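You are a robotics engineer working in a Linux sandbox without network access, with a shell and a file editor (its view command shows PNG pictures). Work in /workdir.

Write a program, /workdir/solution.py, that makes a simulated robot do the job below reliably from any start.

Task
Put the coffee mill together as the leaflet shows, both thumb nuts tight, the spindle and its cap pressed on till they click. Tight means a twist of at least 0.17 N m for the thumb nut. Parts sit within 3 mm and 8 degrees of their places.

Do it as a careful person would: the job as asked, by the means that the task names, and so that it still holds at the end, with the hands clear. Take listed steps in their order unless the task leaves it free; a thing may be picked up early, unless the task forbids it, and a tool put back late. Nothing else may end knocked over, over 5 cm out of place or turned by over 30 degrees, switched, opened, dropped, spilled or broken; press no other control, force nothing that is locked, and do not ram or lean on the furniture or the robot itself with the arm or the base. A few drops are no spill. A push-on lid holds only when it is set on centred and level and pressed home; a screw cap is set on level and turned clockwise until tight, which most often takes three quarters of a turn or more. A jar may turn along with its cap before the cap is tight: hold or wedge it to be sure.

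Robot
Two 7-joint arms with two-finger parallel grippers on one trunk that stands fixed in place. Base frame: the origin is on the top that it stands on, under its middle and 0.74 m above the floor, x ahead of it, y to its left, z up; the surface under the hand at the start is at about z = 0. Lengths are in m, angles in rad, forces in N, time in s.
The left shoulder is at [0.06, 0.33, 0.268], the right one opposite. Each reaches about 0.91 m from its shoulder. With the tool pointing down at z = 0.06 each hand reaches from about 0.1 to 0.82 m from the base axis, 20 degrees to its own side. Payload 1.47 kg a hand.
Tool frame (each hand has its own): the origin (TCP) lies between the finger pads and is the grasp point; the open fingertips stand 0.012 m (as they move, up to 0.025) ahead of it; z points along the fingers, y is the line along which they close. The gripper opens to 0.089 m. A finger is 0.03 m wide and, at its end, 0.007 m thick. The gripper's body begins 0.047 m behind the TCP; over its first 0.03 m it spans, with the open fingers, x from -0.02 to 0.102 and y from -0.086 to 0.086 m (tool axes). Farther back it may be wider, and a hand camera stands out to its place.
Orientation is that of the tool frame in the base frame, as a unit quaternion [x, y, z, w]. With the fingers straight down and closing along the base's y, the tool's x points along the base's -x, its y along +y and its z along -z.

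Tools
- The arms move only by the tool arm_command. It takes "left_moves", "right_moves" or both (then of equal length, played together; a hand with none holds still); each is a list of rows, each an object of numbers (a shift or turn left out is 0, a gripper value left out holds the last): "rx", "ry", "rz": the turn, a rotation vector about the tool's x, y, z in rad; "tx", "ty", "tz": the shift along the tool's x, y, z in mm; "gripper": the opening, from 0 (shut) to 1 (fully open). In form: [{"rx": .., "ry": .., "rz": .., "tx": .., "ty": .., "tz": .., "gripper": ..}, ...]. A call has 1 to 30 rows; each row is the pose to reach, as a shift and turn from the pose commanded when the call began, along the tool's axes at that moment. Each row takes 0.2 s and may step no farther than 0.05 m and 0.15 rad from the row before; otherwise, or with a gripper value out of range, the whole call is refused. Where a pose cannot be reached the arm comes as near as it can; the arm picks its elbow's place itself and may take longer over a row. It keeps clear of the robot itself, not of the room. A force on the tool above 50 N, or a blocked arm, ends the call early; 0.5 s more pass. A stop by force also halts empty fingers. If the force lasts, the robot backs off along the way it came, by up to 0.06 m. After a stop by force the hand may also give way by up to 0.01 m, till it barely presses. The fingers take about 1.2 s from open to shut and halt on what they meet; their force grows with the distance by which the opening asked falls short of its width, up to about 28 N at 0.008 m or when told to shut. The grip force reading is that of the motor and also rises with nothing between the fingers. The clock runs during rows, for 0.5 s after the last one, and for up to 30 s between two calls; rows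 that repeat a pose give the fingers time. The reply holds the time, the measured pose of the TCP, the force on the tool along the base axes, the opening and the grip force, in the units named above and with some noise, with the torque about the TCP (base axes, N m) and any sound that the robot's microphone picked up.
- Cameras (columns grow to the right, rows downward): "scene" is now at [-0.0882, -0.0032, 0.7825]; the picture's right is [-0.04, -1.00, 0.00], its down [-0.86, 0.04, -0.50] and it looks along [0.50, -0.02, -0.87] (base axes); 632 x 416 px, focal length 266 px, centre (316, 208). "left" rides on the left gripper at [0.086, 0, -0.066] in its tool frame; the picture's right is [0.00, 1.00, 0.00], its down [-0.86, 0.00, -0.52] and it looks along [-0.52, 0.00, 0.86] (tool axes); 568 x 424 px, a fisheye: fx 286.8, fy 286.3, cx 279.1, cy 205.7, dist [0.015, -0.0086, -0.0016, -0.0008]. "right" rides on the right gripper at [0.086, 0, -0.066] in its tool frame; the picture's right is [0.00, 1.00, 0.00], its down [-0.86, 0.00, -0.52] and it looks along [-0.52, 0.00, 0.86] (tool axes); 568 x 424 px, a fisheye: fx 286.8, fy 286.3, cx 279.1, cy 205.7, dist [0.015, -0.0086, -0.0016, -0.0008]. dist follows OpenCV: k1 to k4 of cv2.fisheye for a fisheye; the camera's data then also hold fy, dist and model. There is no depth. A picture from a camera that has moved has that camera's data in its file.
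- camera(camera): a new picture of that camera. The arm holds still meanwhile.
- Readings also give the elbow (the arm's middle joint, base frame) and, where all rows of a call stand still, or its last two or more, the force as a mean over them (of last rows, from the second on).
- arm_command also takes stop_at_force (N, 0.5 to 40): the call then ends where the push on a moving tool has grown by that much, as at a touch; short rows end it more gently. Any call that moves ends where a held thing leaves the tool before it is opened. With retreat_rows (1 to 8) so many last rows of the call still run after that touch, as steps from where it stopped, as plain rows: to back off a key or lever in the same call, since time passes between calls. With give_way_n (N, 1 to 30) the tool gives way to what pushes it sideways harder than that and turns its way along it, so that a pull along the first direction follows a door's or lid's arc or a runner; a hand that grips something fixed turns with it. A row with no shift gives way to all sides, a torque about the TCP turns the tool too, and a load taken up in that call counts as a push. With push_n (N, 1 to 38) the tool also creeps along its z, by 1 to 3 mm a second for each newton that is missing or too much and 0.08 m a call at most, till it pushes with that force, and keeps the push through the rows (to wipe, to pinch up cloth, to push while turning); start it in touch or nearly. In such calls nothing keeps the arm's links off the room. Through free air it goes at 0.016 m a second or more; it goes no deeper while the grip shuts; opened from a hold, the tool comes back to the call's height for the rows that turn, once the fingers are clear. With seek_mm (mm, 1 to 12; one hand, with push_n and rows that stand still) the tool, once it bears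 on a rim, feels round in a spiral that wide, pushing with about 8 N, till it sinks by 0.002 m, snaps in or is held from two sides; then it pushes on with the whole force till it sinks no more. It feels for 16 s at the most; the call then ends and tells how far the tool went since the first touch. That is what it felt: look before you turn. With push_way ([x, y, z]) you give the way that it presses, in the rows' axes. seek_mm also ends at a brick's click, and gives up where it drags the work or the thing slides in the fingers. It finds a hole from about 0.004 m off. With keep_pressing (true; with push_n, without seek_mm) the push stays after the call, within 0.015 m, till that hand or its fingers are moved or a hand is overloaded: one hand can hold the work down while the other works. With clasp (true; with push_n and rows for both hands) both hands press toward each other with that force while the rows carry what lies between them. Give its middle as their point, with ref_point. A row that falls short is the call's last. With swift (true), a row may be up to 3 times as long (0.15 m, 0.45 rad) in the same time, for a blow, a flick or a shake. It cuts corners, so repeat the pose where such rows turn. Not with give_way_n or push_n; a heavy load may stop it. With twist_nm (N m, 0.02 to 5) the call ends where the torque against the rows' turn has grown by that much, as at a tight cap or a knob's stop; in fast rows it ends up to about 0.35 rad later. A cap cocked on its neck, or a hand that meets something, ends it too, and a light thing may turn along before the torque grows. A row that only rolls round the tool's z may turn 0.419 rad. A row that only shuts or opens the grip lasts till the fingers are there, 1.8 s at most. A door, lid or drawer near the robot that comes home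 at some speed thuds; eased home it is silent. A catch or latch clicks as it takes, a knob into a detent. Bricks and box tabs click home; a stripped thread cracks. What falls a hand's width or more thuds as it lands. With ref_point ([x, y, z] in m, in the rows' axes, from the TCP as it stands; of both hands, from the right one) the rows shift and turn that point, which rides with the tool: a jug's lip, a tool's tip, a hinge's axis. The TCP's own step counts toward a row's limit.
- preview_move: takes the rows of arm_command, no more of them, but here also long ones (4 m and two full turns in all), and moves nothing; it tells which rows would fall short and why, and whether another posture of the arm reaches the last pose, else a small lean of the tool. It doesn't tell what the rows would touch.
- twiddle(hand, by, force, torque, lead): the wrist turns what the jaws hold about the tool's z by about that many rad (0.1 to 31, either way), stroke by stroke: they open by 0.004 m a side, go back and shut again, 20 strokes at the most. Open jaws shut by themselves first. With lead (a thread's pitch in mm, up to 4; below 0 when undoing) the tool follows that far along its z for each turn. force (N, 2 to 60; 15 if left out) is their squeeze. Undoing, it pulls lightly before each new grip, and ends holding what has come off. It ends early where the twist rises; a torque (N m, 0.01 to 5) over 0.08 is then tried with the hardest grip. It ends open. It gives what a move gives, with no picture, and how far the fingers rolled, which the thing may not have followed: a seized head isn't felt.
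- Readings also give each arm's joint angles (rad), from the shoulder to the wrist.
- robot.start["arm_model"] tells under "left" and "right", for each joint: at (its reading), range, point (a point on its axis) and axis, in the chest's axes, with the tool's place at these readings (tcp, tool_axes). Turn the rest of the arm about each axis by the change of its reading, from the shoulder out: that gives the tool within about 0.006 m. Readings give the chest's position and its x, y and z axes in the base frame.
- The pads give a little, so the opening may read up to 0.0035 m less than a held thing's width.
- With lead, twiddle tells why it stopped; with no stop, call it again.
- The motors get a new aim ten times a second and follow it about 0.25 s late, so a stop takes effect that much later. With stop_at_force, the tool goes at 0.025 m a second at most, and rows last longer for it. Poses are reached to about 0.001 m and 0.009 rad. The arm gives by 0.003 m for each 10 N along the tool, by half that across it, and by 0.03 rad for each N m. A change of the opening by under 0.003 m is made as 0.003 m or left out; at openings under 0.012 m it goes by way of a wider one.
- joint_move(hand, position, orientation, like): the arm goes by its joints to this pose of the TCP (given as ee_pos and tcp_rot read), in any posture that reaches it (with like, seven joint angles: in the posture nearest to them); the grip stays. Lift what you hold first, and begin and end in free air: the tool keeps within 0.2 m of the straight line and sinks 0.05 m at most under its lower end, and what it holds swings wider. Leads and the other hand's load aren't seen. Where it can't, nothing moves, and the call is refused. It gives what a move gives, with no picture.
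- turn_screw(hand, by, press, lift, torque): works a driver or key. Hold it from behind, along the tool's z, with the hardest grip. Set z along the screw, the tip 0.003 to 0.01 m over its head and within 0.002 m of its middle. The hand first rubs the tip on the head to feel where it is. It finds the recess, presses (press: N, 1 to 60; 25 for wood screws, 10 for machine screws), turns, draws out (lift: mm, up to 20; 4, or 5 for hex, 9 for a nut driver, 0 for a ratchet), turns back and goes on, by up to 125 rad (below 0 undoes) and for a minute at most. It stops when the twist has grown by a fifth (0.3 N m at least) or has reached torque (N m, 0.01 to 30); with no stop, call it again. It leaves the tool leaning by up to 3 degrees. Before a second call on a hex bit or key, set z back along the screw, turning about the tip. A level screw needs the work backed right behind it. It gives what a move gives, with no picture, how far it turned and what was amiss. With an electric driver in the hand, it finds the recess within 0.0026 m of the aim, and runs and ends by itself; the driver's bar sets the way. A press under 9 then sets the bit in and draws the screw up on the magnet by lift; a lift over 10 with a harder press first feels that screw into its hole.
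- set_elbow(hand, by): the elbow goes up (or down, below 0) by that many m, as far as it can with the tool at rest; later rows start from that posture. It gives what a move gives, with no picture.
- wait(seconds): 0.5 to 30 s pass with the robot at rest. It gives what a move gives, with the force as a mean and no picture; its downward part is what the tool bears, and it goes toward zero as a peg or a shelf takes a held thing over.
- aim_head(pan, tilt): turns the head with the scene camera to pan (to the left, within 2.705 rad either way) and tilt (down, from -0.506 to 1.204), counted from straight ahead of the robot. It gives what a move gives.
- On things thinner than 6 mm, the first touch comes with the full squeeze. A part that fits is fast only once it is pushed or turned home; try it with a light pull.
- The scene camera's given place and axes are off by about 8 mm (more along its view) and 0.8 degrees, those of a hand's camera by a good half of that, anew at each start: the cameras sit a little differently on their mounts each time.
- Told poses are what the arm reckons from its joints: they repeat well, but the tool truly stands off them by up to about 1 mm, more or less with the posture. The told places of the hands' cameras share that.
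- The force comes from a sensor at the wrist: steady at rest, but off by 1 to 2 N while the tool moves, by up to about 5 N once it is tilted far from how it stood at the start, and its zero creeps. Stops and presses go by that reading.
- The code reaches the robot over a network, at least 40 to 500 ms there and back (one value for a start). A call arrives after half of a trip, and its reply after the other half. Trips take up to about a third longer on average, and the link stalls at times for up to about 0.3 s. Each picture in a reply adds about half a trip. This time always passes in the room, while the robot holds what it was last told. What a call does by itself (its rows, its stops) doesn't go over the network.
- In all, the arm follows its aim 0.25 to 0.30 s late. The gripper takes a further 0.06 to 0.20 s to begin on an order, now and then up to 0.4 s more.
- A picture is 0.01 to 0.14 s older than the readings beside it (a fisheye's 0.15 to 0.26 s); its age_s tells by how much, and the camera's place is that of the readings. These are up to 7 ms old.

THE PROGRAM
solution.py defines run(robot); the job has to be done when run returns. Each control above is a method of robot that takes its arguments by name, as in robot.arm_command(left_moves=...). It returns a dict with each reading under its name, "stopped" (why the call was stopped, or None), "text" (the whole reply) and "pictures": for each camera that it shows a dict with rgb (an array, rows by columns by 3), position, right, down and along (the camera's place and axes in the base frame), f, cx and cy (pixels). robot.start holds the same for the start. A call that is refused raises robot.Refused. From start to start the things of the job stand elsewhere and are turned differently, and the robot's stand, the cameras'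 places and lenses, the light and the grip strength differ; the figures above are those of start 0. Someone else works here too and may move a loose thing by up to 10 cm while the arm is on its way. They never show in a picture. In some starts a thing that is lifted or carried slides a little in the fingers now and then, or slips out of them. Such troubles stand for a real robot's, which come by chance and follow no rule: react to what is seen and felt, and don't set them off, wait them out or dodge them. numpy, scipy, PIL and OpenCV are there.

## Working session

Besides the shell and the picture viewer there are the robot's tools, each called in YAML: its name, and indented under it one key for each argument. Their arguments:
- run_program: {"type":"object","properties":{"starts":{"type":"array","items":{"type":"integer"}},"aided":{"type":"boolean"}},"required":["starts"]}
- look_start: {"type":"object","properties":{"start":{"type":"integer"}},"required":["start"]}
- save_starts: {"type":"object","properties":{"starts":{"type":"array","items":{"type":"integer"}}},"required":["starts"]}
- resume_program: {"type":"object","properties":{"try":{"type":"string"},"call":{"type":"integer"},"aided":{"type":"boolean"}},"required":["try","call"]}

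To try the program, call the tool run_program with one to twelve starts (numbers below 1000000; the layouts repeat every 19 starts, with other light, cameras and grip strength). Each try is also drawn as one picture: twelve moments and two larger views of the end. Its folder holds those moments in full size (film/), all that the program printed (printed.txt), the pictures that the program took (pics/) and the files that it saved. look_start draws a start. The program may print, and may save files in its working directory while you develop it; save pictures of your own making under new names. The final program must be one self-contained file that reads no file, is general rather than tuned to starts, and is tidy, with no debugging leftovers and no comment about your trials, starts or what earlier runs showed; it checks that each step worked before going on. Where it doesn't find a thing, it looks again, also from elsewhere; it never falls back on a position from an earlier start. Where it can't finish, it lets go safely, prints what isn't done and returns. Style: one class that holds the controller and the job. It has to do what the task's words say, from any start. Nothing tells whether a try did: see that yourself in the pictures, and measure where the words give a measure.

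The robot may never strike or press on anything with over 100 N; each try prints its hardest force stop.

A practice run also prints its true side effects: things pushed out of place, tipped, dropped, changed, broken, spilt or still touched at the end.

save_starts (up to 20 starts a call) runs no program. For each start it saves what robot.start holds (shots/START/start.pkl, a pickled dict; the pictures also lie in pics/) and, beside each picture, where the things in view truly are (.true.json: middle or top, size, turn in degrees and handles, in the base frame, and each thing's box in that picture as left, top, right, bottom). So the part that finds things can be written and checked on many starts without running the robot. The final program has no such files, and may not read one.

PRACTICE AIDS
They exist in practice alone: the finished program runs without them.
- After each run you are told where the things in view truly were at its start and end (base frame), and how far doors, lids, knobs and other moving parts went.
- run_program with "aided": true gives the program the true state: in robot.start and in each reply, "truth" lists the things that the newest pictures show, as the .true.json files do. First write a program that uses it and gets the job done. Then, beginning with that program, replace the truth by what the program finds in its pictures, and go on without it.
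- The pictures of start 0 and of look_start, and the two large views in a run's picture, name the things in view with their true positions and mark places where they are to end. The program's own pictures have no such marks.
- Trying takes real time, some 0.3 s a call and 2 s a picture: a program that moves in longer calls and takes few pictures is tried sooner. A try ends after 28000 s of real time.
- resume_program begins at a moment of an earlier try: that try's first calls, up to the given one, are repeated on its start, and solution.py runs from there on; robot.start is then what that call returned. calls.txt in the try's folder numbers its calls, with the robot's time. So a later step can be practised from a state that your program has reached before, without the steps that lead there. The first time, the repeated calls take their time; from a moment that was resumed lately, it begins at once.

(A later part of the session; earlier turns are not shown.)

```bash
cd /workdir && tail -120 runs/027_start30/log.txt | cut -c1-220; cat dev_tip.py
```

```text
580 t=1414.2 arm_command left {'rows': 1, 'last': {'ty': -0.02, 'tz': -0.04}} p [310.0, 325.1, 300.5] F [-1.8, 0.9, 2.8] M [-0.06, 0.3, -0.13] o 86.4 g 0.1 hardest press of base, trunk or arm so far: 35 N
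581 t=1415.4 arm_command left {'rows': 1, 'last': {'ty': -0.02, 'tz': -0.04}} p [310.0, 325.1, 300.5] F [-1.9, 0.9, 2.7] M [-0.05, 0.29, -0.11] o 86.4 g 0.2 hardest press of base, trunk or arm so far: 35 N
582 t=1416.8 arm_command left {'rows': 1, 'last': {'ty': -0.02, 'tz': -0.04}} p [310.0, 325.1, 300.5] F [-1.9, 1.0, 2.7] M [-0.06, 0.29, -0.12] o 86.4 g 0.0 hardest press of base, trunk or arm so far: 35 N
583 t=1418.1 arm_command left {'rows': 1, 'last': {'ty': -0.02, 'tz': -0.04}} p [310.0, 325.1, 300.5] F [-2.0, 0.9, 2.8] M [-0.05, 0.3, -0.11] o 86.4 g 0.0 hardest press of base, trunk or arm so far: 35 N
584 t=1419.3 arm_command left {'rows': 1, 'last': {'ty': -0.02, 'tz': -0.04}} p [310.0, 325.1, 300.5] F [-1.9, 0.9, 2.8] M [-0.05, 0.3, -0.11] o 86.4 g 0.0 hardest press of base, trunk or arm so far: 35 N
585 t=1420.6 arm_command left {'rows': 1, 'last': {'ty': -0.02, 'tz': -0.04}} p [310.0, 325.1, 300.5] F [-1.9, 0.8, 2.7] M [-0.05, 0.29, -0.11] o 86.4 g 0.0 hardest press of base, trunk or arm so far: 35 N
586 t=1421.9 arm_command left {'rows': 1, 'last': {'ty': -0.02, 'tz': -0.04}} p [310.0, 325.1, 300.5] F [-1.9, 0.9, 2.8] M [-0.05, 0.3, -0.11] o 86.4 g 0.0 hardest press of base, trunk or arm so far: 35 N
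587 t=1423.2 arm_command left {'rows': 1, 'last': {'ty': -0.02, 'tz': -0.04}} p [310.0, 325.1, 300.5] F [-1.9, 0.9, 2.8] M [-0.05, 0.3, -0.12] o 86.4 g 0.0 hardest press of base, trunk or arm so far: 35 N
588 t=1424.3 arm_command left {'rows': 1, 'last': {'ty': -0.02, 'tz': -0.04}} p [310.0, 325.1, 300.5] F [-1.9, 0.9, 2.7] M [-0.05, 0.29, -0.11] o 86.4 g 0.1 hardest press of base, trunk or arm so far: 35 N
589 t=1426.5 arm_command left {'rows': 1, 'last': {'ty': -0.02, 'tz': -0.04}} p [310.0, 325.1, 300.5] F [-1.9, 0.9, 2.7] M [-0.06, 0.29, -0.12] o 86.4 g 0.0 hardest press of base, trunk or arm so far: 35 N
590 t=1427.8 arm_command left {'rows': 1, 'last': {'ty': -0.02, 'tz': -0.04}} p [310.0, 325.1, 300.5] F [-1.9, 0.9, 2.8] M [-0.06, 0.3, -0.12] o 86.4 g 0.1 hardest press of base, trunk or arm so far: 35 N
591 t=1453.4 arm_command left {'rows': 1, 'last': {'ty': -0.02, 'tz': -0.04}} p [310.0, 325.1, 300.5] F [-1.9, 1.0, 3.1] M [-0.06, 0.34, -0.13] o 86.4 g 0.1 hardest press of base, trunk or arm so far: 35 N
592 t=1454.7 arm_command left {'rows': 1, 'last': {'ty': -0.02, 'tz': -0.04}} p [310.0, 325.1, 300.5] F [-1.9, 1.0, 3.1] M [-0.06, 0.35, -0.14] o 86.4 g 0.1 hardest press of base, trunk or arm so far: 35 N
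593 t=1456.0 arm_command left {'rows': 1, 'last': {'ty': -0.02, 'tz': -0.04}} p [310.0, 325.1, 300.5] F [-2.0, 1.0, 3.1] M [-0.06, 0.34, -0.13] o 86.4 g 0.0 hardest press of base, trunk or arm so far: 35 N
594 t=1457.3 arm_command left {'rows': 1, 'last': {'ty': -0.02, 'tz': -0.04}} p [310.0, 325.1, 300.5] F [-1.9, 1.0, 3.1] M [-0.06, 0.34, -0.14] o 86.4 g 0.0 hardest press of base, trunk or arm so far: 35 N
595 t=1458.8 arm_command left {'rows': 1, 'last': {'ty': -0.02, 'tz': -0.04}} p [310.0, 325.1, 300.5] F [-1.9, 1.0, 3.2] M [-0.06, 0.35, -0.13] o 86.4 g 0.0 hardest press of base, trunk or arm so far: 35 N
596 t=1459.9 arm_command left {'rows': 1, 'last': {'ty': -0.02, 'tz': -0.04}} p [310.0, 325.1, 300.5] F [-1.9, 1.1, 3.2] M [-0.06, 0.36, -0.13] o 86.4 g 0.1 hardest press of base, trunk or arm so far: 35 N
597 t=1461.0 arm_command left {'rows': 1, 'last': {'ty': -0.02, 'tz': -0.04}} p [310.0, 325.1, 300.5] F [-1.9, 1.1, 3.1] M [-0.06, 0.34, -0.14] o 86.4 g 0.0 hardest press of base, trunk or arm so far: 35 N
598 t=1462.2 arm_command left {'rows': 1, 'last': {'ty': -0.02, 'tz': -0.04}} p [310.0, 325.1, 300.5] F [-2.0, 1.1, 3.2] M [-0.06, 0.35, -0.14] o 86.4 g 0.0 hardest press of base, trunk or arm so far: 35 N
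599 t=1463.5 arm_command left {'rows': 1, 'last': {'ty': -0.02, 'tz': -0.04}} p [310.0, 325.1, 300.5] F [-1.9, 0.9, 3.2] M [-0.05, 0.35, -0.11] o 86.4 g 0.0 hardest press of base, trunk or arm so far: 35 N
600 t=1464.7 arm_command left {'rows': 1, 'last': {'ty': -0.02, 'tz': -0.04}} p [310.0, 325.1, 300.5] F [-1.8, 1.0, 3.3] M [-0.06, 0.37, -0.13] o 86.4 g 0.1 hardest press of base, trunk or arm so far: 35 N
601 t=1465.8 arm_command left {'rows': 1, 'last': {'ty': -0.02, 'tz': -0.04}} p [310.0, 325.1, 300.5] F [-2.0, 1.0, 3.2] M [-0.06, 0.35, -0.14] o 86.4 g 0.0 hardest press of base, trunk or arm so far: 35 N
602 t=1467.0 arm_command left {'rows': 1, 'last': {'ty': -0.02, 'tz': -0.04}} p [310.0, 325.1, 300.5] F [-1.9, 1.0, 3.2] M [-0.06, 0.35, -0.13] o 86.4 g 0.1 hardest press of base, trunk or arm so far: 35 N
603 t=1468.1 arm_command left {'rows': 1, 'last': {'ty': -0.02, 'tz': -0.04}} p [310.0, 325.1, 300.5] F [-1.9, 1.0, 3.2] M [-0.06, 0.36, -0.13] o 86.4 g 0.0 hardest press of base, trunk or arm so far: 35 N
604 t=1469.3 arm_command left {'rows': 1, 'last': {'ty': -0.02, 'tz': -0.04}} p [310.0, 325.1, 300.5] F [-1.9, 1.1, 3.2] M [-0.06, 0.35, -0.14] o 86.4 g 0.1 hardest press of base, trunk or arm so far: 35 N
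605 t=1470.5 arm_command left {'rows': 1, 'last': {'ty': -0.02, 'tz': -0.04}} p [310.0, 325.1, 300.5] F [-1.9, 1.0, 3.1] M [-0.06, 0.35, -0.13] o 86.4 g 0.0 hardest press of base, trunk or arm so far: 35 N
Trouble at the drawer was not found
606 t=1480.4 arm_command left {'rows': 1, 'last': {'ty': -0.02, 'tz': -0.04}} p [310.0, 325.1, 300.5] F [-1.8, 1.1, 3.1] M [-0.06, 0.35, -0.14] o 86.4 g 0.0 hardest press of base, trunk or arm so far: 35 N
607 t=1481.8 arm_command left {'rows': 1, 'last': {'ty': -0.02, 'tz': -0.04}} p [310.0, 325.1, 300.5] F [-1.8, 1.1, 3.0] M [-0.06, 0.34, -0.14] o 86.4 g 0.0 hardest press of base, trunk or arm so far: 35 N
608 t=1483.1 arm_command left {'rows': 1, 'last': {'ty': -0.02, 'tz': -0.04}} p [310.0, 325.1, 300.5] F [-1.8, 1.2, 3.1] M [-0.07, 0.34, -0.15] o 86.4 g 0.1 hardest press of base, trunk or arm so far: 35 N
609 t=1513.9 arm_command left {'rows': 1, 'last': {'ty': -0.02, 'tz': -0.04}} p [310.0, 325.1, 300.5] F [-1.8, 1.0, 3.3] M [-0.05, 0.37, -0.13] o 86.4 g 0.1 hardest press of base, trunk or arm so far: 35 N
610 t=1515.3 arm_command left {'rows': 1, 'last': {'ty': -0.02, 'tz': -0.04}} p [310.0, 325.1, 300.5] F [-1.8, 0.9, 3.1] M [-0.05, 0.34, -0.12] o 86.4 g 0.2 hardest press of base, trunk or arm so far: 35 N
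611 t=1516.8 arm_command left {'rows': 1, 'last': {'ty': -0.02, 'tz': -0.04}} p [310.0, 325.1, 300.5] F [-1.8, 1.0, 3.2] M [-0.05, 0.35, -0.12] o 86.4 g 0.0 hardest press of base, trunk or arm so far: 35 N
612 t=1518.1 arm_command left {'rows': 1, 'last': {'ty': -0.02, 'tz': -0.04}} p [310.0, 325.1, 300.5] F [-1.8, 1.0, 3.1] M [-0.06, 0.34, -0.13] o 86.4 g 0.0 hardest press of base, trunk or arm so far: 35 N
613 t=1519.5 arm_command left {'rows': 1, 'last': {'ty': -0.02, 'tz': -0.04}} p [310.0, 325.1, 300.5] F [-1.7, 1.0, 3.2] M [-0.05, 0.36, -0.12] o 86.4 g 0.0 hardest press of base, trunk or arm so far: 35 N
614 t=1521.1 arm_command left {'rows': 1, 'last': {'ty': -0.02, 'tz': -0.04}} p [310.0, 325.1, 300.5] F [-1.8, 1.0, 3.1] M [-0.05, 0.34, -0.13] o 86.4 g 0.2 hardest press of base, trunk or arm so far: 35 N
615 t=1522.3 arm_command left {'rows': 1, 'last': {'ty': -0.02, 'tz': -0.04}} p [310.0, 325.1, 300.5] F [-1.8, 1.0, 3.3] M [-0.06, 0.36, -0.14] o 86.4 g 0.1 hardest press of base, trunk or arm so far: 35 N
616 t=1523.5 arm_command left {'rows': 1, 'last': {'ty': -0.02, 'tz': -0.04}} p [310.0, 325.1, 300.5] F [-1.9, 1.1, 3.1] M [-0.06, 0.33, -0.14] o 86.4 g 0.1 hardest press of base, trunk or arm so far: 35 N
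617 t=1524.8 arm_command left {'rows': 1, 'last': {'ty': -0.02, 'tz': -0.04}} p [310.0, 325.1, 300.5] F [-1.6, 1.1, 3.2] M [-0.06, 0.36, -0.14] o 86.4 g 0.2 hardest press of base, trunk or arm so far: 35 N
618 t=1526.2 arm_command left {'rows': 1, 'last': {'ty': -0.02, 'tz': -0.04}} p [310.0, 325.1, 300.5] F [-1.8, 1.0, 3.1] M [-0.06, 0.34, -0.14] o 86.4 g 0.0 hardest press of base, trunk or arm so far: 35 N
619 t=1527.3 arm_command left {'rows': 1, 'last': {'ty': -0.02, 'tz': -0.04}} p [310.0, 325.1, 300.5] F [-1.8, 1.1, 3.1] M [-0.06, 0.34, -0.14] o 86.4 g 0.1 hardest press of base, trunk or arm so far: 35 N
620 t=1528.7 arm_command left {'rows': 1, 'last': {'ty': -0.02, 'tz': -0.04}} p [310.0, 325.1, 300.5] F [-1.8, 1.0, 3.1] M [-0.06, 0.34, -0.14] o 86.4 g 0.1 hardest press of base, trunk or arm so far: 35 N
621 t=1549.5 arm_command left {'rows': 1, 'last': {'ty': -0.02, 'tz': -0.04}} p [310.0, 325.1, 300.5] F [-1.8, 1.1, 3.1] M [-0.07, 0.33, -0.15] o 86.4 g 0.1 hardest press of base, trunk or arm so far: 35 N
622 t=1550.6 arm_command left {'rows': 1, 'last': {'ty': -0.02, 'tz': -0.04}} p [310.0, 325.1, 300.5] F [-1.9, 1.2, 3.2] M [-0.07, 0.36, -0.15] o 86.4 g 0.1 hardest press of base, trunk or arm so far: 35 N
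623 t=1551.8 arm_command left {'rows': 1, 'last': {'ty': -0.02, 'tz': -0.04}} p [310.0, 325.1, 300.5] F [-1.8, 1.2, 3.1] M [-0.07, 0.35, -0.16] o 86.4 g 0.1 hardest press of base, trunk or arm so far: 35 N
624 t=1553.1 arm_command left {'rows': 1, 'last': {'ty': -0.02, 'tz': -0.04}} p [310.0, 325.1, 300.5] F [-1.8, 1.1, 3.1] M [-0.06, 0.34, -0.14] o 86.4 g 0.1 hardest press of base, trunk or arm so far: 35 N
625 t=1554.2 arm_command left {'rows': 1, 'last': {'ty': -0.02, 'tz': -0.04}} p [310.0, 325.1, 300.5] F [-2.0, 1.2, 3.1] M [-0.07, 0.33, -0.16] o 86.4 g 0.0 hardest press of base, trunk or arm so far: 35 N
626 t=1555.4 arm_command left {'rows': 1, 'last': {'ty': -0.02, 'tz': -0.04}} p [310.0, 325.1, 300.5] F [-1.8, 1.1, 3.1] M [-0.07, 0.34, -0.15] o 86.4 g 0.0 hardest press of base, trunk or arm so far: 35 N
627 t=1556.7 arm_command left {'rows': 1, 'last': {'ty': -0.02, 'tz': -0.04}} p [310.0, 325.1, 300.5] F [-1.9, 1.2, 3.1] M [-0.07, 0.34, -0.16] o 86.4 g 0.1 hardest press of base, trunk or arm so far: 35 N
628 t=1558.1 arm_command left {'rows': 1, 'last': {'ty': -0.02, 'tz': -0.04}} p [310.0, 325.1, 300.5] F [-2.0, 1.2, 3.1] M [-0.07, 0.33, -0.16] o 86.4 g 0.1 hardest press of base, trunk or arm so far: 35 N
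629 t=1559.2 arm_command left {'rows': 1, 'last': {'ty': -0.02, 'tz': -0.04}} p [310.0, 325.1, 300.5] F [-2.0, 1.1, 3.2] M [-0.06, 0.34, -0.15] o 86.4 g 0.1 hardest press of base, trunk or arm so far: 35 N
630 t=1560.5 arm_command left {'rows': 1, 'last': {'ty': -0.02, 'tz': -0.04}} p [310.0, 325.1, 300.5] F [-1.9, 1.1, 3.1] M [-0.06, 0.34, -0.14] o 86.4 g 0.0 hardest press of base, trunk or arm so far: 35 N
631 t=1562.0 arm_command left {'rows': 1, 'last': {'ty': -0.02, 'tz': -0.04}} p [310.0, 325.1, 300.5] F [-1.9, 1.2, 3.1] M [-0.07, 0.33, -0.15] o 86.4 g 0.0 hardest press of base, trunk or arm so far: 35 N
632 t=1563.2 arm_command left {'rows': 1, 'last': {'ty': -0.02, 'tz': -0.04}} p [310.0, 325.1, 300.5] F [-1.8, 1.2, 3.3] M [-0.06, 0.36, -0.15] o 86.4 g 0.1 hardest press of base, trunk or arm so far: 35 N
633 t=1564.4 arm_command left {'rows': 1, 'last': {'ty': -0.02, 'tz': -0.04}} p [310.0, 325.1, 300.5] F [-1.9, 1.1, 3.3] M [-0.06, 0.35, -0.14] o 86.4 g 0.0 hardest press of base, trunk or arm so far: 35 N
634 t=1565.5 arm_command left {'rows': 1, 'last': {'ty': -0.02, 'tz': -0.04}} p [310.0, 325.1, 300.5] F [-1.9, 1.1, 3.3] M [-0.06, 0.36, -0.15] o 86.4 g 0.0 hardest press of base, trunk or arm so far: 35 N
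635 t=1566.9 arm_command left {'rows': 1, 'last': {'ty': -0.02, 'tz': -0.04}} p [310.0, 325.1, 300.5] F [-1.8, 1.1, 3.3] M [-0.06, 0.37, -0.15] o 86.4 g 0.0 hardest press of base, trunk or arm so far: 35 N
Trouble at the drawer was not found
636 t=1574.3 arm_command left {'rows': 1, 'last': {'ty': -0.02, 'tz': -0.04}} p [310.0, 325.1, 300.5] F [-1.9, 1.2, 3.3] M [-0.07, 0.36, -0.16] o 86.4 g 0.0 hardest press of base, trunk or arm so far: 35 N
637 t=1575.4 arm_command left {'rows': 1, 'last': {'ty': -0.02, 'tz': -0.04}} p [310.0, 325.1, 300.5] F [-2.1, 1.2, 3.3] M [-0.07, 0.34, -0.15] o 86.4 g 0.0 hardest press of base, trunk or arm so far: 35 N
638 t=1576.7 arm_command left {'rows': 1, 'last': {'ty': -0.02, 'tz': -0.04}} p [310.0, 325.1, 300.5] F [-2.0, 1.1, 3.2] M [-0.06, 0.34, -0.14] o 86.4 g 0.2 hardest press of base, trunk or arm so far: 35 N
639 t=1602.9 arm_command left {'rows': 1, 'last': {'ty': -0.02, 'tz': -0.04}} p [310.0, 325.1, 300.5] F [-1.9, 1.2, 3.1] M [-0.07, 0.33, -0.15] o 86.4 g 0.0 hardest press of base, trunk or arm so far: 35 N
640 t=1604.3 arm_command left {'rows': 1, 'last': {'ty': -0.02, 'tz': -0.04}} p [310.0, 325.1, 300.5] F [-1.8, 1.2, 3.2] M [-0.07, 0.35, -0.15] o 86.4 g 0.0 hardest press of base, trunk or arm so far: 35 N
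641 t=1605.7 arm_command left {'rows': 1, 'last': {'ty': -0.02, 'tz': -0.04}} p [310.0, 325.1, 300.5] F [-1.9, 1.2, 3.2] M [-0.07, 0.35, -0.15] o 86.4 g 0.1 hardest press of base, trunk or arm so far: 35 N
642 t=1606.9 arm_command left {'rows': 1, 'last': {'ty': -0.02, 'tz': -0.04}} p [310.0, 325.1, 300.5] F [-1.9, 1.2, 3.1] M [-0.07, 0.34, -0.16] o 86.4 g 0.0 hardest press of base, trunk or arm so far: 35 N
643 t=1608.1 arm_command left {'rows': 1, 'last': {'ty': -0.02, 'tz': -0.04}} p [310.0, 325.1, 300.5] F [-1.8, 1.1, 3.2] M [-0.06, 0.34, -0.14] o 86.4 g 0.0 hardest press of base, trunk or arm so far: 35 N
644 t=1609.3 arm_command left {'rows': 1, 'last': {'ty': -0.02, 'tz': -0.04}} p [310.0, 325.1, 300.5] F [-1.9, 1.1, 3.0] M [-0.06, 0.33, -0.14] o 86.4 g 0.1 hardest press of base, trunk or arm so far: 35 N
645 t=1610.5 arm_command left {'rows': 1, 'last': {'ty': -0.02, 'tz': -0.04}} p [310.0, 325.1, 300.5] F [-1.9, 1.1, 3.0] M [-0.07, 0.32, -0.15] o 86.4 g 0.0 hardest press of base, trunk or arm so far: 35 N
646 t=1611.6 arm_command left {'rows': 1, 'last': {'ty': -0.02, 'tz': -0.04}} p [310.0, 325.1, 300.5] F [-1.8, 1.1, 3.1] M [-0.06, 0.33, -0.14] o 86.4 g 0.0 hardest press of base, trunk or arm so far: 35 N
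647 t=1613.0 arm_command left {'rows': 1, 'last': {'ty': -0.02, 'tz': -0.04}} p [310.0, 325.1, 300.5] F [-1.9, 1.1, 3.1] M [-0.07, 0.33, -0.15] o 86.4 g 0.0 hardest press of base, trunk or arm so far: 35 N
648 t=1614.1 arm_command left {'rows': 1, 'last': {'ty': -0.02, 'tz': -0.04}} p [310.0, 325.1, 300.5] F [-1.9, 1.1, 3.1] M [-0.07, 0.34, -0.15] o 86.4 g 0.0 hardest press of base, trunk or arm so far: 35 N
649 t=1615.5 arm_command left {'rows': 1, 'last': {'ty': -0.02, 'tz': -0.04}} p [310.0, 325.1, 300.5] F [-2.0, 1.1, 3.1] M [-0.06, 0.33, -0.14] o 86.4 g 0.0 hardest press of base, trunk or arm so far: 35 N
650 t=1616.8 arm_command left {'rows': 1, 'last': {'ty': -0.02, 'tz': -0.04}} p [310.0, 325.1, 300.5] F [-2.0, 1.1, 3.1] M [-0.07, 0.33, -0.15] o 86.4 g 0.1 hardest press of base, trunk or arm so far: 35 N
651 t=1637.8 arm_command left {'rows': 1, 'last': {'ty': -0.02, 'tz': -0.04}} p [310.0, 325.1, 300.5] F [-2.1, 1.0, 3.2] M [-0.06, 0.33, -0.13] o 86.4 g 0.1 hardest press of base, trunk or arm so far: 35 N
652 t=1639.1 arm_command left {'rows': 1, 'last': {'ty': -0.02, 'tz': -0.04}} p [310.0, 325.1, 300.5] F [-2.3, 1.0, 3.3] M [-0.06, 0.34, -0.13] o 86.4 g 0.1 hardest press of base, trunk or arm so far: 35 N
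653 t=1640.4 arm_command left {'rows': 1, 'last': {'ty': -0.02, 'tz': -0.04}} p [310.0, 325.1, 300.5] F [-2.1, 1.0, 3.3] M [-0.06, 0.34, -0.13] o 86.4 g 0.0 hardest press of base, trunk or arm so far: 35 N
654 t=1641.6 arm_command left {'rows': 1, 'last': {'ty': -0.02, 'tz': -0.04}} p [310.0, 325.1, 300.5] F [-2.2, 1.0, 3.3] M [-0.06, 0.34, -0.13] o 86.4 g 0.1 hardest press of base, trunk or arm so far: 35 N
655 t=1642.8 arm_command left {'rows': 1, 'last': {'ty': -0.02, 'tz': -0.04}} p [310.0, 325.1, 300.5] F [-2.1, 1.0, 3.3] M [-0.06, 0.35, -0.12] o 86.4 g 0.1 hardest press of base, trunk or arm so far: 35 N
656 t=1643.9 arm_command left {'rows': 1, 'last': {'ty': -0.02, 'tz': -0.04}} p [310.0, 325.1, 300.5] F [-2.2, 1.0, 3.2] M [-0.06, 0.33, -0.12] o 86.4 g 0.1 hardest press of base, trunk or arm so far: 35 N
657 t=1645.1 arm_command left {'rows': 1, 'last': {'ty': -0.02, 'tz': -0.04}} p [310.0, 325.1, 300.5] F [-2.2, 1.0, 3.2] M [-0.07, 0.32, -0.13] o 86.4 g 0.0 hardest press of base, trunk or arm so far: 35 N
658 t=1646.5 arm_command left {'rows': 1, 'last': {'ty': -0.02, 'tz': -0.04}} p [310.0, 325.1, 300.5] F [-2.1, 1.0, 3.4] M [-0.07, 0.36, -0.13] o 86.4 g 0.1 hardest press of base, trunk or arm so far: 35 N
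659 t=1647.8 arm_command left {'rows': 1, 'last': {'ty': -0.02, 'tz': -0.04}} p [310.0, 325.1, 300.5] F [-2.1, 1.0, 3.3] M [-0.06, 0.35, -0.13] o 86.4 g 0.1 hardest press of base, trunk or arm so far: 35 N
660 t=1649.0 arm_command left {'rows': 1, 'last': {'ty': -0.02, 'tz': -0.04}} p [310.0, 325.1, 300.5] F [-2.1, 1.1, 3.3] M [-0.07, 0.35, -0.13] o 86.4 g 0.0 hardest press of base, trunk or arm so far: 35 N
661 t=1650.4 arm_command left {'rows': 1, 'last': {'ty': -0.02, 'tz': -0.04}} p [310.0, 325.1, 300.5] F [-2.0, 1.0, 3.3] M [-0.07, 0.35, -0.13] o 86.4 g 0.1 hardest press of base, trunk or arm so far: 35 N
662 t=1651.7 arm_command left {'rows': 1, 'last': {'ty': -0.02, 'tz': -0.04}} p [310.0, 325.1, 300.5] F [-2.0, 0.9, 3.3] M [-0.06, 0.35, -0.11] o 86.4 g 0.2 hardest press of base, trunk or arm so far: 35 N
663 t=1653.0 arm_command left {'rows': 1, 'last': {'ty': -0.02, 'tz': -0.04}} p [310.0, 325.1, 300.5] F [-2.1, 1.0, 3.3] M [-0.06, 0.35, -0.12] o 86.4 g 0.0 hardest press of base, trunk or arm so far: 35 N
664 t=1654.2 arm_command left {'rows': 1, 'last': {'ty': -0.02, 'tz': -0.04}} p [310.0, 325.1, 300.5] F [-1.9, 1.1, 3.3] M [-0.07, 0.35, -0.13] o 86.4 g 0.1 hardest press of base, trunk or arm so far: 35 N
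665 t=1655.3 arm_command left {'rows': 1, 'last': {'ty': -0.02, 'tz': -0.04}} p [310.0, 325.1, 300.5] F [-2.0, 0.9, 3.3] M [-0.06, 0.35, -0.12] o 86.4 g 0.1 hardest press of base, trunk or arm so far: 35 N
Trouble at the drawer was not found
666 t=1663.5 arm_command left {'rows': 1, 'last': {'ty': -0.02, 'tz': -0.04}} p [310.0, 325.1, 300.5] F [-2.1, 0.9, 3.3] M [-0.06, 0.35, -0.12] o 86.4 g 0.1 hardest press of base, trunk or arm so far: 35 N
667 t=1664.7 arm_command left {'rows': 1, 'last': {'ty': -0.02, 'tz': -0.04}} p [310.0, 325.1, 300.5] F [-2.2, 1.1, 3.3] M [-0.07, 0.34, -0.14] o 86.4 g 0.2 hardest press of base, trunk or arm so far: 35 N
668 t=1666.1 arm_command left {'rows': 1, 'last': {'ty': -0.02, 'tz': -0.04}} p [310.0, 325.1, 300.5] F [-2.1, 0.9, 3.3] M [-0.06, 0.34, -0.12] o 86.4 g 0.1 hardest press of base, trunk or arm so far: 35 N
669 t=1694.7 arm_command left {'rows': 1, 'last': {'ty': -0.02, 'tz': -0.04}} p [310.0, 325.1, 300.5] F [-2.1, 1.0, 3.4] M [-0.06, 0.37, -0.13] o 86.4 g 0.1 hardest press of base, trunk or arm so far: 35 N
670 t=1695.9 arm_command left {'rows': 1, 'last': {'ty': -0.02, 'tz': -0.04}} p [310.0, 325.1, 300.5] F [-2.2, 1.0, 3.4] M [-0.06, 0.36, -0.13] o 86.4 g 0.1 hardest press of base, trunk or arm so far: 35 N
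671 t=1697.2 arm_command left {'rows': 1, 'last': {'ty': -0.02, 'tz': -0.04}} p [310.0, 325.1, 300.5] F [-2.3, 1.1, 3.3] M [-0.07, 0.34, -0.13] o 86.4 g 0.1 hardest press of base, trunk or arm so far: 35 N
672 t=1698.5 arm_command left {'rows': 1, 'last': {'ty': -0.02, 'tz': -0.04}} p [310.0, 325.1, 300.5] F [-2.2, 0.9, 3.3] M [-0.06, 0.35, -0.12] o 86.4 g 0.0 hardest press of base, trunk or arm so far: 35 N
673 t=1699.8 arm_command left {'rows': 1, 'last': {'ty': -0.02, 'tz': -0.04}} p [310.0, 325.1, 300.5] F [-2.2, 1.0, 3.5] M [-0.06, 0.37, -0.13] o 86.4 g 0.0 hardest press of base, trunk or arm so far: 35 N
674 t=1701.0 arm_command left {'rows': 1, 'last': {'ty': -0.02, 'tz': -0.04}} p [310.0, 325.1, 300.5] F [-2.3, 1.1, 3.4] M [-0.07, 0.35, -0.13] o 86.4 g 0.1 hardest press of base, trunk or arm so far: 35 N
675 t=1702.2 arm_command left {'rows': 1, 'last': {'ty': -0.02, 'tz': -0.04}} p [310.0, 325.1, 300.5] F [-2.2, 1.1, 3.4] M [-0.07, 0.35, -0.14] o 86.4 g 0.0 hardest press of base, trunk or arm so far: 35 N
676 t=1703.3 arm_command left {'rows': 1, 'last': {'ty': -0.02, 'tz': -0.04}} p [310.0, 325.1, 300.5] F [-2.2, 1.1, 3.5] M [-0.06, 0.38, -0.13] o 86.4 g 0.1 hardest press of base, trunk or arm so far: 35 N
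677 t=1704.7 arm_command left {'rows': 1, 'last': {'ty': -0.02, 'tz': -0.04}} p [310.0, 325.1, 300.5] F [-2.3, 0.9, 3.5] M [-0.06, 0.36, -0.11] o 86.4 g 0.0 hardest press of base, trunk or arm so far: 35 N
678 t=1706.1 arm_command left {'rows': 1, 'last': {'ty': -0.02, 'tz': -0.04}} p [310.0, 325.1, 300.5] F [-2.3, 1.1, 3.5] M [-0.07, 0.37, -0.13] o 86.4 g 0.0 hardest press of base, trunk or arm so far: 35 N
679 t=1707.6 arm_command left {'rows': 1, 'last': {'ty': -0.02, 'tz': -0.04}} p [310.0, 325.1, 300.5] F [-2.3, 1.1, 3.5] M [-0.06, 0.37, -0.13] o 86.4 g 0.1 hardest press of base, trunk or arm so far: 35 N
680 t=1708.8 arm_command left {'rows': 1, 'last': {'ty': -0.02, 'tz': -0.04}} p [310.0, 325.1, 300.5] F [-2.2, 1.0, 3.4] M [-0.07, 0.36, -0.12] o 86.4 g 0.0 hardest press of base, trunk or arm so far: 35 N
681 t=1727.8 arm_command left {'rows': 1, 'last': {'ty': -0.02, 'tz': -0.04}} p [310.0, 325.1, 300.5] F [-2.3, 1.0, 3.5] M [-0.06, 0.36, -0.13] o 86.4 g 0.0 hardest press of base, trunk or arm so far: 35 N
682 t=1729.0 arm_command left {'rows': 1, 'last': {'ty': -0.02, 'tz': -0.04}} p [310.0, 325.1, 300.5] F [-2.3, 1.1, 3.5] M [-0.06, 0.36, -0.13] o 86.4 g 0.0 hardest press of base, trunk or arm so far: 35 N
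683 t=1730.1 arm_command left {'rows': 1, 'last': {'ty': -0.02, 'tz': -0.04}} p [310.0, 325.1, 300.5] F [-2.3, 1.2, 3.4] M [-0.07, 0.35, -0.15] o 86.4 g 0.1 hardest press of base, trunk or arm so far: 35 N
684 t=1731.3 arm_command left {'rows': 1, 'last': {'ty': -0.02, 'tz': -0.04}} p [310.0, 325.1, 300.5] F [-2.2, 1.0, 3.5] M [-0.06, 0.37, -0.13] o 86.4 g 0.2 hardest press of base, trunk or arm so far: 35 N
685 t=1732.6 arm_command left {'rows': 1, 'last': {'ty': -0.02, 'tz': -0.04}} p [310.0, 325.1, 300.5] F [-2.3, 1.0, 3.6] M [-0.06, 0.37, -0.12] o 86.4 g 0.0 hardest press of base, trunk or arm so far: 35 N
686 t=1733.7 arm_command left {'rows': 1, 'last': {'ty': -0.02, 'tz': -0.04}} p [310.0, 325.1, 300.5] F [-2.2, 1.1, 3.6] M [-0.06, 0.38, -0.13] o 86.4 g 0.1 hardest press of base, trunk or arm so far: 35 N
687 t=1734.8 arm_command left {'rows': 1, 'last': {'ty': -0.02, 'tz': -0.04}} p [310.0, 325.1, 300.5] F [-2.3, 1.2, 3.5] M [-0.07, 0.36, -0.14] o 86.4 g 0.0 hardest press of base, trunk or arm so far: 35 N
688 t=1736.0 arm_command left {'rows': 1, 'last': {'ty': -0.02, 'tz': -0.04}} p [310.0, 325.1, 300.5] F [-2.3, 1.0, 3.6] M [-0.06, 0.38, -0.13] o 86.4 g 0.0 hardest press of base, trunk or arm so far: 35 N
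689 t=1737.5 arm_command left {'rows': 1, 'last': {'ty': -0.02, 'tz': -0.04}} p [310.0, 325.1, 300.5] F [-2.3, 1.1, 3.6] M [-0.06, 0.38, -0.13] o 86.4 g 0.1 hardest press of base, trunk or arm so far: 35 N
690 t=1738.8 arm_command left {'rows': 1, 'last': {'ty': -0.02, 'tz': -0.04}} p [310.0, 325.1, 300.5] F [-2.3, 1.1, 3.5] M [-0.07, 0.36, -0.14] o 86.4 g 0.1 hardest press of base, trunk or arm so far: 35 N
691 t=1740.0 arm_command left {'rows': 1, 'last': {'ty': -0.02, 'tz': -0.04}} p [310.0, 325.1, 300.5] F [-2.3, 1.0, 3.6] M [-0.06, 0.38, -0.12] o 86.4 g 0.1 hardest press of base, trunk or arm so far: 35 N
692 t=1741.2 arm_command left {'rows': 1, 'last': {'ty': -0.02, 'tz': -0.04}} p [310.0, 325.1, 300.5] F [-2.3, 1.1, 3.5] M [-0.07, 0.37, -0.14] o 86.4 g 0.2 hardest press of base, trunk or arm so far: 35 N
693 t=1742.4 arm_command left {'rows': 1, 'last': {'ty': -0.02, 'tz': -0.04}} p [310.0, 325.1, 300.5] F [-2.4, 1.1, 3.5] M [-0.06, 0.35, -0.13] o 86.4 g 0.1 hardest press of base, trunk or arm so far: 35 N
694 t=1743.5 arm_command left {'rows': 1, 'last': {'ty': -0.02, 'tz': -0.04}} p [310.0, 325.1, 300.5] F [-2.3, 1.1, 3.6] M [-0.06, 0.38, -0.13] o 86.4 g 0.0 hardest press of base, trunk or arm so far: 35 N
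695 t=1744.7 arm_command left {'rows': 1, 'last': {'ty': -0.02, 'tz': -0.04}} p [310.0, 325.1, 300.5] F [-2.3, 1.0, 3.7] M [-0.06, 0.39, -0.11] o 86.4 g 0.1 hardest press of base, trunk or arm so far: 35 N
Trouble at the drawer was not found
import os; os.environ['OPENBLAS_NUM_THREADS']='1'
import sys; sys.path.insert(0,'/workdir')
from devrun import *
import contextlib
class Stop(Exception): pass
def run(robot):
    rec=Rec(robot); m=rec.m=MillAssembler(rec); rng=np.random.default_rng(start_no()); out=[]
    insp=MillAssembler.inspect
    def inspecting(self,part):
        insp(self,part)
        for t in getattr(rec,'latest',[]):
            if NAMES.get(t['name'])==part.kind: print('    TRUE',part.kind,t['centre'],'tilt',t['tilt'],'| believed',[middle_of(p).round(1).tolist() for p in self.loose if p.kind==part.kind]); out.append(f"{part.kind[0]}{t['tilt']}")
    MillAssembler.inspect=inspecting
    def until_held(name):
        for _ in range(14):
            if any(m.held.values()): return next(h for h in HANDS if m.held[h])
            try: m.advance(name)
            except Trouble as t:
                print('Trouble at',t); out.append('!')
                with suppress(Trouble): m.rise(m.busy)
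    with contextlib.redirect_stdout(rec.log):
      try:
        rec.tag='survey'; m.survey()
        for name in ('crank','drawer'):
          rec.tag=name
          for k in range(4):
            hand=until_held(name)
            if not hand: out.append('STUCK'); break
            held=m.held[hand]
            if held.kind!=name or k==3:
                m.put_away(hand); continue
            part=Record(kind=name,pose=m.tool(hand)@held.hold); done=False
            for spot in m.free_spots(part):
                for a in rng.permutation(12)*30:
                    T=pose(spot,turn(EZ*a*DEG)@turn(EX*rng.choice([-1,1])*(80 if name=='crank' else 65)*DEG))@pose(-SHAPES[name].middle)
                    G=T@inverse(held.hold); load=hand_body(round(held.grip.width+30)); G=shifted(G,EZ*(spot[2]+8-apply(G,load.points)[:,2].min()))
                    obst=m.obstacles(hand)
                    if clearance(load,[G,shifted(G,80*EZ)],obst[1:],10)>=10 and m.posture(hand,[shifted(G,100*EZ),G],obst):
                        try: m.travel(hand,shifted(G,60*EZ),[G])
                        except Trouble: continue
                        m.glide(hand,G); done=True; break
                if done or not m.held[hand]: break
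            if not done: 
                if m.held[hand]: m.put_away(hand)
                continue
            m.held[hand]=None; m.last_seen[name]=m.tool(hand)[:3,3]; m.set_fingers(hand,held.grip.width+30); out.append('|')
            m.glide(hand,nudged(m.tool(hand),np.array([0,0,-(75 if name=='drawer' else 45),0,0,0.]))); m.rise(hand); print('TEST DROP')
      except Exception as e: print(traceback.format_exc()); out.append(repr(e))
    print(' '.join(out)); rec.save()
```

```bash
cd /workdir && grep -n "'ty': -0.02, 'tz': -0.04" runs/027_start30/log.txt | head -2; n=$(grep -n "'ty': -0.02, 'tz': -0.04" runs/027_start30/log.txt | head -1 | cut -d: -f1); sed -n "$((n-45)),$((n+3))p" runs/027_start30/log.txt | cut -c1-330
```

```text
272:278 t=543.0 arm_command left {'rows': 1, 'last': {'ty': -0.02, 'tz': -0.04}} p [310.0, 325.1, 300.5] F [-1.9, 0.4, 2.6] M [-0.01, 0.23, -0.03] o 86.4 g 0.1 hardest press of base, trunk or arm so far: 35 N
273:279 t=555.2 arm_command left {'rows': 1, 'last': {'ty': -0.02, 'tz': -0.04}} p [310.0, 325.1, 300.5] F [-1.8, 0.4, 2.3] M [-0.01, 0.2, -0.04] o 86.4 g 0.0 hardest press of base, trunk or arm so far: 35 N
239 camera right shot 52
240 t=469.7 joint_move right {} p [344.8, -153.7, 123.9] F [0.3, 0.2, -0.4] M [-0.04, 0.07, 0.0] o 0.0 g 22.9 hardest press of base, trunk or arm so far: 35 N
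242 camera right shot 53
  inspected [('grip', 0.76, 0), ('grip', 0.76, 0), ('grip', 0.74, 0)]
    TRUE grip [0.37, -0.158, 0.018] tilt 0 | believed [[370.1, -157.9, 17.5]]
  plan drawer | grip None right 0 26.5 1.1
243 t=474.6 arm_command right {'rows': 1, 'last': {'gripper': 0.43}} p [344.7, -154.0, 124.3] F [0.4, 0.1, 0.3] M [-0.02, 0.07, 0.0] o 38.0 g 0.0 hardest press of base, trunk or arm so far: 35 N
244 t=476.1 joint_move right {} p [370.2, -158.5, 98.4] F [0.2, 0.0, -0.2] M [-0.01, 0.03, 0.0] o 38.0 g 0.1 hardest press of base, trunk or arm so far: 35 N
246 camera right shot 54
  located grip [-0.01  0.44 -0.  ] 0.73 0.76
247 t=478.2 arm_command right {'rows': 1, 'last': {'tx': 0.7, 'ty': 0.7, 'tz': 24.7}} p [370.4, -156.5, 74.3] F [0.4, 0.1, 0.0] M [-0.02, 0.07, 0.0] o 38.0 g 0.0 hardest press of base, trunk or arm so far: 35 N
248 t=480.2 arm_command right {'stop_at_force': 6, 'rows': 7, 'last': {'tx': -0.41, 'ty': -0.8, 'tz': 30.3}} p [369.8, -158.2, 44.0] F [0.3, 0.0, 0.1] M [-0.01, 0.04, 0.01] o 38.0 g 0.1 hardest press of base, trunk or arm so far: 35 N
249 t=481.6 arm_command right {'rows': 1, 'last': {'gripper': 0.0}} p [369.8, -158.2, 44.1] F [0.3, 0.0, 0.4] M [-0.02, 0.05, 0.01] o 24.8 g 28.2 hardest press of base, trunk or arm so far: 35 N
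  grasp off [-0.35 -0.77 -0.1 ] opening 24.8 24.5
251 camera right shot 55
    TRUE hold grip [-0.34  0.33 -0.5 ] tilt 0 0.1 
252 t=484.3 arm_command right {'rows': 4, 'last': {'tx': -0.04, 'ty': -0.1, 'tz': -55.0}} p [369.4, -157.5, 98.7] F [0.4, 0.2, -0.5] M [-0.04, 0.05, 0.0] o 24.8 g 27.9 hardest press of base, trunk or arm so far: 35 N
253 t=490.1 joint_move right {} p [336.2, -304.3, 99.6] F [0.4, 0.1, -0.4] M [-0.03, 0.06, 0.0] o 24.8 g 28.2 hardest press of base, trunk or arm so far: 35 N
254 t=494.9 arm_command right {'stop_at_force': 2.5, 'rows': 21, 'last': {'tx': -0.09, 'ty': 0.21, 'tz': 51.5}} p [335.9, -303.6, 51.9] F [0.4, 0.1, 0.0] M [-0.01, 0.06, 0.01] o 24.8 g 28.1 hardest press of base, trunk or arm so far: 35 N stopped in row 21 (right hand): the force on the tool changed by as much as was asked; the 
255 t=496.1 arm_command right {'rows': 1, 'last': {'gripper': 0.41}} p [335.9, -303.6, 51.8] F [0.3, 0.3, -0.1] M [-0.04, 0.05, 0.01] o 36.4 g 0.1 hardest press of base, trunk or arm so far: 35 N
256 t=497.3 arm_command right {'rows': 3, 'last': {'tx': -0.09, 'ty': -0.04, 'tz': -50.0}} p [336.1, -303.8, 101.8] F [0.4, 0.0, -0.1] M [-0.01, 0.06, -0.01] o 36.4 g 0.1 hardest press of base, trunk or arm so far: 35 N
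  plan drawer | drawer drawer left 0 26.083333333333336 0.7
257 t=499.6 arm_command left {'rows': 1, 'last': {'gripper': 0.79}} p [310.4, 325.1, 459.6] F [0.4, -0.4, 0.2] M [0.07, 0.06, 0.0] o 70.0 g 0.0 hardest press of base, trunk or arm so far: 35 N
258 t=504.8 joint_move right {} p [309.5, -325.1, 460.4] F [0.2, 0.0, -0.4] M [0.0, 0.03, 0.0] o 36.4 g 0.2 hardest press of base, trunk or arm so far: 35 N
259 t=507.4 joint_move left {} p [287.2, 33.4, 100.1] F [0.3, -0.2, 0.4] M [0.03, 0.04, 0.0] o 70.0 g 0.1 hardest press of base, trunk or arm so far: 35 N
261 camera left shot 56
  located drawer [-0.48 -0.66  0.  ] 0.92 0.81
262 t=509.6 arm_command left {'rows': 1, 'last': {'tx': -0.63, 'ty': 0.26, 'tz': 24.74}} p [286.7, 33.6, 76.2] F [0.4, -0.1, 0.2] M [0.02, 0.06, 0.01] o 70.0 g 0.0 hardest press of base, trunk or arm so far: 35 N
263 t=511.6 arm_command left {'stop_at_force': 6, 'rows': 7, 'last': {'ty': 0.29, 'tz': 30.54, 'rz': -0.01}} p [286.0, 34.0, 45.2] F [0.6, 0.0, 0.3] M [0.02, 0.09, 0.01] o 70.0 g 0.0 hardest press of base, trunk or arm so far: 35 N
264 t=513.6 arm_command left {'rows': 1, 'last': {'gripper': 0.0}} p [286.1, 33.1, 45.1] F [0.5, -0.3, 0.4] M [0.03, 0.07, 0.0] o 56.3 g 27.4 hardest press of base, trunk or arm so far: 35 N
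  grasp off [-0.06  0.44  0.56] opening 56.3 56.3
266 camera left shot 57
    TRUE hold drawer [ 1.39 -0.32 -0.05] tilt 0 0.3 
267 t=516.2 arm_command left {'rows': 4, 'last': {'tx': -0.19, 'ty': -0.16, 'tz': -55.0}} p [286.7, 33.5, 100.4] F [0.6, -0.2, -0.2] M [0.04, 0.09, 0.0] o 56.3 g 27.5 hardest press of base, trunk or arm so far: 35 N
268 t=518.1 arm_command left {'rows': 5, 'last': {'tx': -0.55, 'ty': -0.45, 'tz': -159.6}} p [285.6, 34.6, 259.8] F [0.6, -0.1, -0.6] M [0.03, 0.1, 0.0] o 56.3 g 27.2 hardest press of base, trunk or arm so far: 35 N
269 t=522.0 joint_move left {} p [499.9, 323.2, 260.1] F [-2.1, 0.5, 2.4] M [-0.03, 0.25, -0.06] o 56.3 g 26.9 hardest press of base, trunk or arm so far: 35 N
270 t=523.4 arm_command left {'rows': 4, 'last': {'tx': -0.27, 'ty': -118.26, 'tz': 55.82}} p [500.1, 322.7, 129.2] F [-2.1, 0.8, 2.4] M [-0.05, 0.25, -0.09] o 56.3 g 27.6 hardest press of base, trunk or arm so far: 35 N
271 t=524.5 arm_command left {'rows': 2, 'last': {'tx': -0.21, 'ty': -54.51, 'tz': 24.78, 'rx': 0.01}} p [500.1, 322.7, 69.1] F [-2.4, 0.8, 2.3] M [-0.04, 0.22, -0.09] o 56.3 g 27.1 hardest press of base, trunk or arm so far: 35 N
272 t=525.9 arm_command left {'rows': 1, 'last': {'gripper': 0.97}} p [499.7, 322.5, 69.1] F [-2.3, 0.5, 2.7] M [-0.02, 0.22, -0.05] o 86.4 g 0.0 hardest press of base, trunk or arm so far: 35 N
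273 t=527.1 arm_command left {'rows': 3, 'last': {'tz': -75.0}} p [432.3, 322.5, 101.4] F [-1.9, 0.8, 2.7] M [-0.04, 0.25, -0.09] o 86.4 g 0.1 hardest press of base, trunk or arm so far: 35 N
274 t=534.0 arm_command left {'stop_at_force': 15, 'rows': 7, 'last': {'tx': -0.75, 'ty': 116.48, 'tz': -54.49}} p [432.3, 321.9, 229.8] F [-2.1, 0.7, 2.6] M [-0.03, 0.22, -0.08] o 86.4 g 0.0 hardest press of base, trunk or arm so far: 35 N
TEST DROP
275 t=538.1 arm_command left {'stop_at_force': 15, 'rows': 1, 'last': {'ty': 0.18, 'tz': -0.08}} p [432.3, 322.0, 229.6] F [-2.1, 0.6, 2.5] M [-0.03, 0.22, -0.07] o 86.4 g 0.1 hardest press of base, trunk or arm so far: 35 N
276 t=539.7 arm_command left {'rows': 5, 'last': {'tx': 2.54, 'ty': 11.93, 'tz': -140.66}} p [309.8, 325.0, 300.5] F [-1.7, 0.4, 2.5] M [-0.01, 0.23, -0.04] o 86.8 g 0.1 hardest press of base, trunk or arm so far: 35 N
277 t=541.4 arm_command left {'rows': 1, 'last': {'ty': 0.06, 'tz': 0.14}} p [310.0, 325.1, 300.5] F [-1.9, 0.5, 2.5] M [-0.02, 0.21, -0.05] o 86.4 g 0.1 hardest press of base, trunk or arm so far: 35 N
278 t=543.0 arm_command left {'rows': 1, 'last': {'ty': -0.02, 'tz': -0.04}} p [310.0, 325.1, 300.5] F [-1.9, 0.4, 2.6] M [-0.01, 0.23, -0.03] o 86.4 g 0.1 hardest press of base, trunk or arm so far: 35 N
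279 t=555.2 arm_command left {'rows': 1, 'last': {'ty': -0.02, 'tz': -0.04}} p [310.0, 325.1, 300.5] F [-1.8, 0.4, 2.3] M [-0.01, 0.2, -0.04] o 86.4 g 0.0 hardest press of base, trunk or arm so far: 35 N
280 t=557.0 arm_command left {'rows': 1, 'last': {'ty': -0.02, 'tz': -0.04}} p [310.0, 325.1, 300.5] F [-1.8, 0.3, 2.5] M [-0.01, 0.22, -0.03] o 86.4 g 0.1 hardest press of base, trunk or arm so far: 35 N
281 t=558.7 arm_command left {'rows': 1, 'last': {'ty': -0.02, 'tz': -0.04}} p [310.0, 325.1, 300.5] F [-1.8, 0.4, 2.6] M [-0.01, 0.23, -0.05] o 86.4 g 0.1 hardest press of base, trunk or arm so far: 35 N
```

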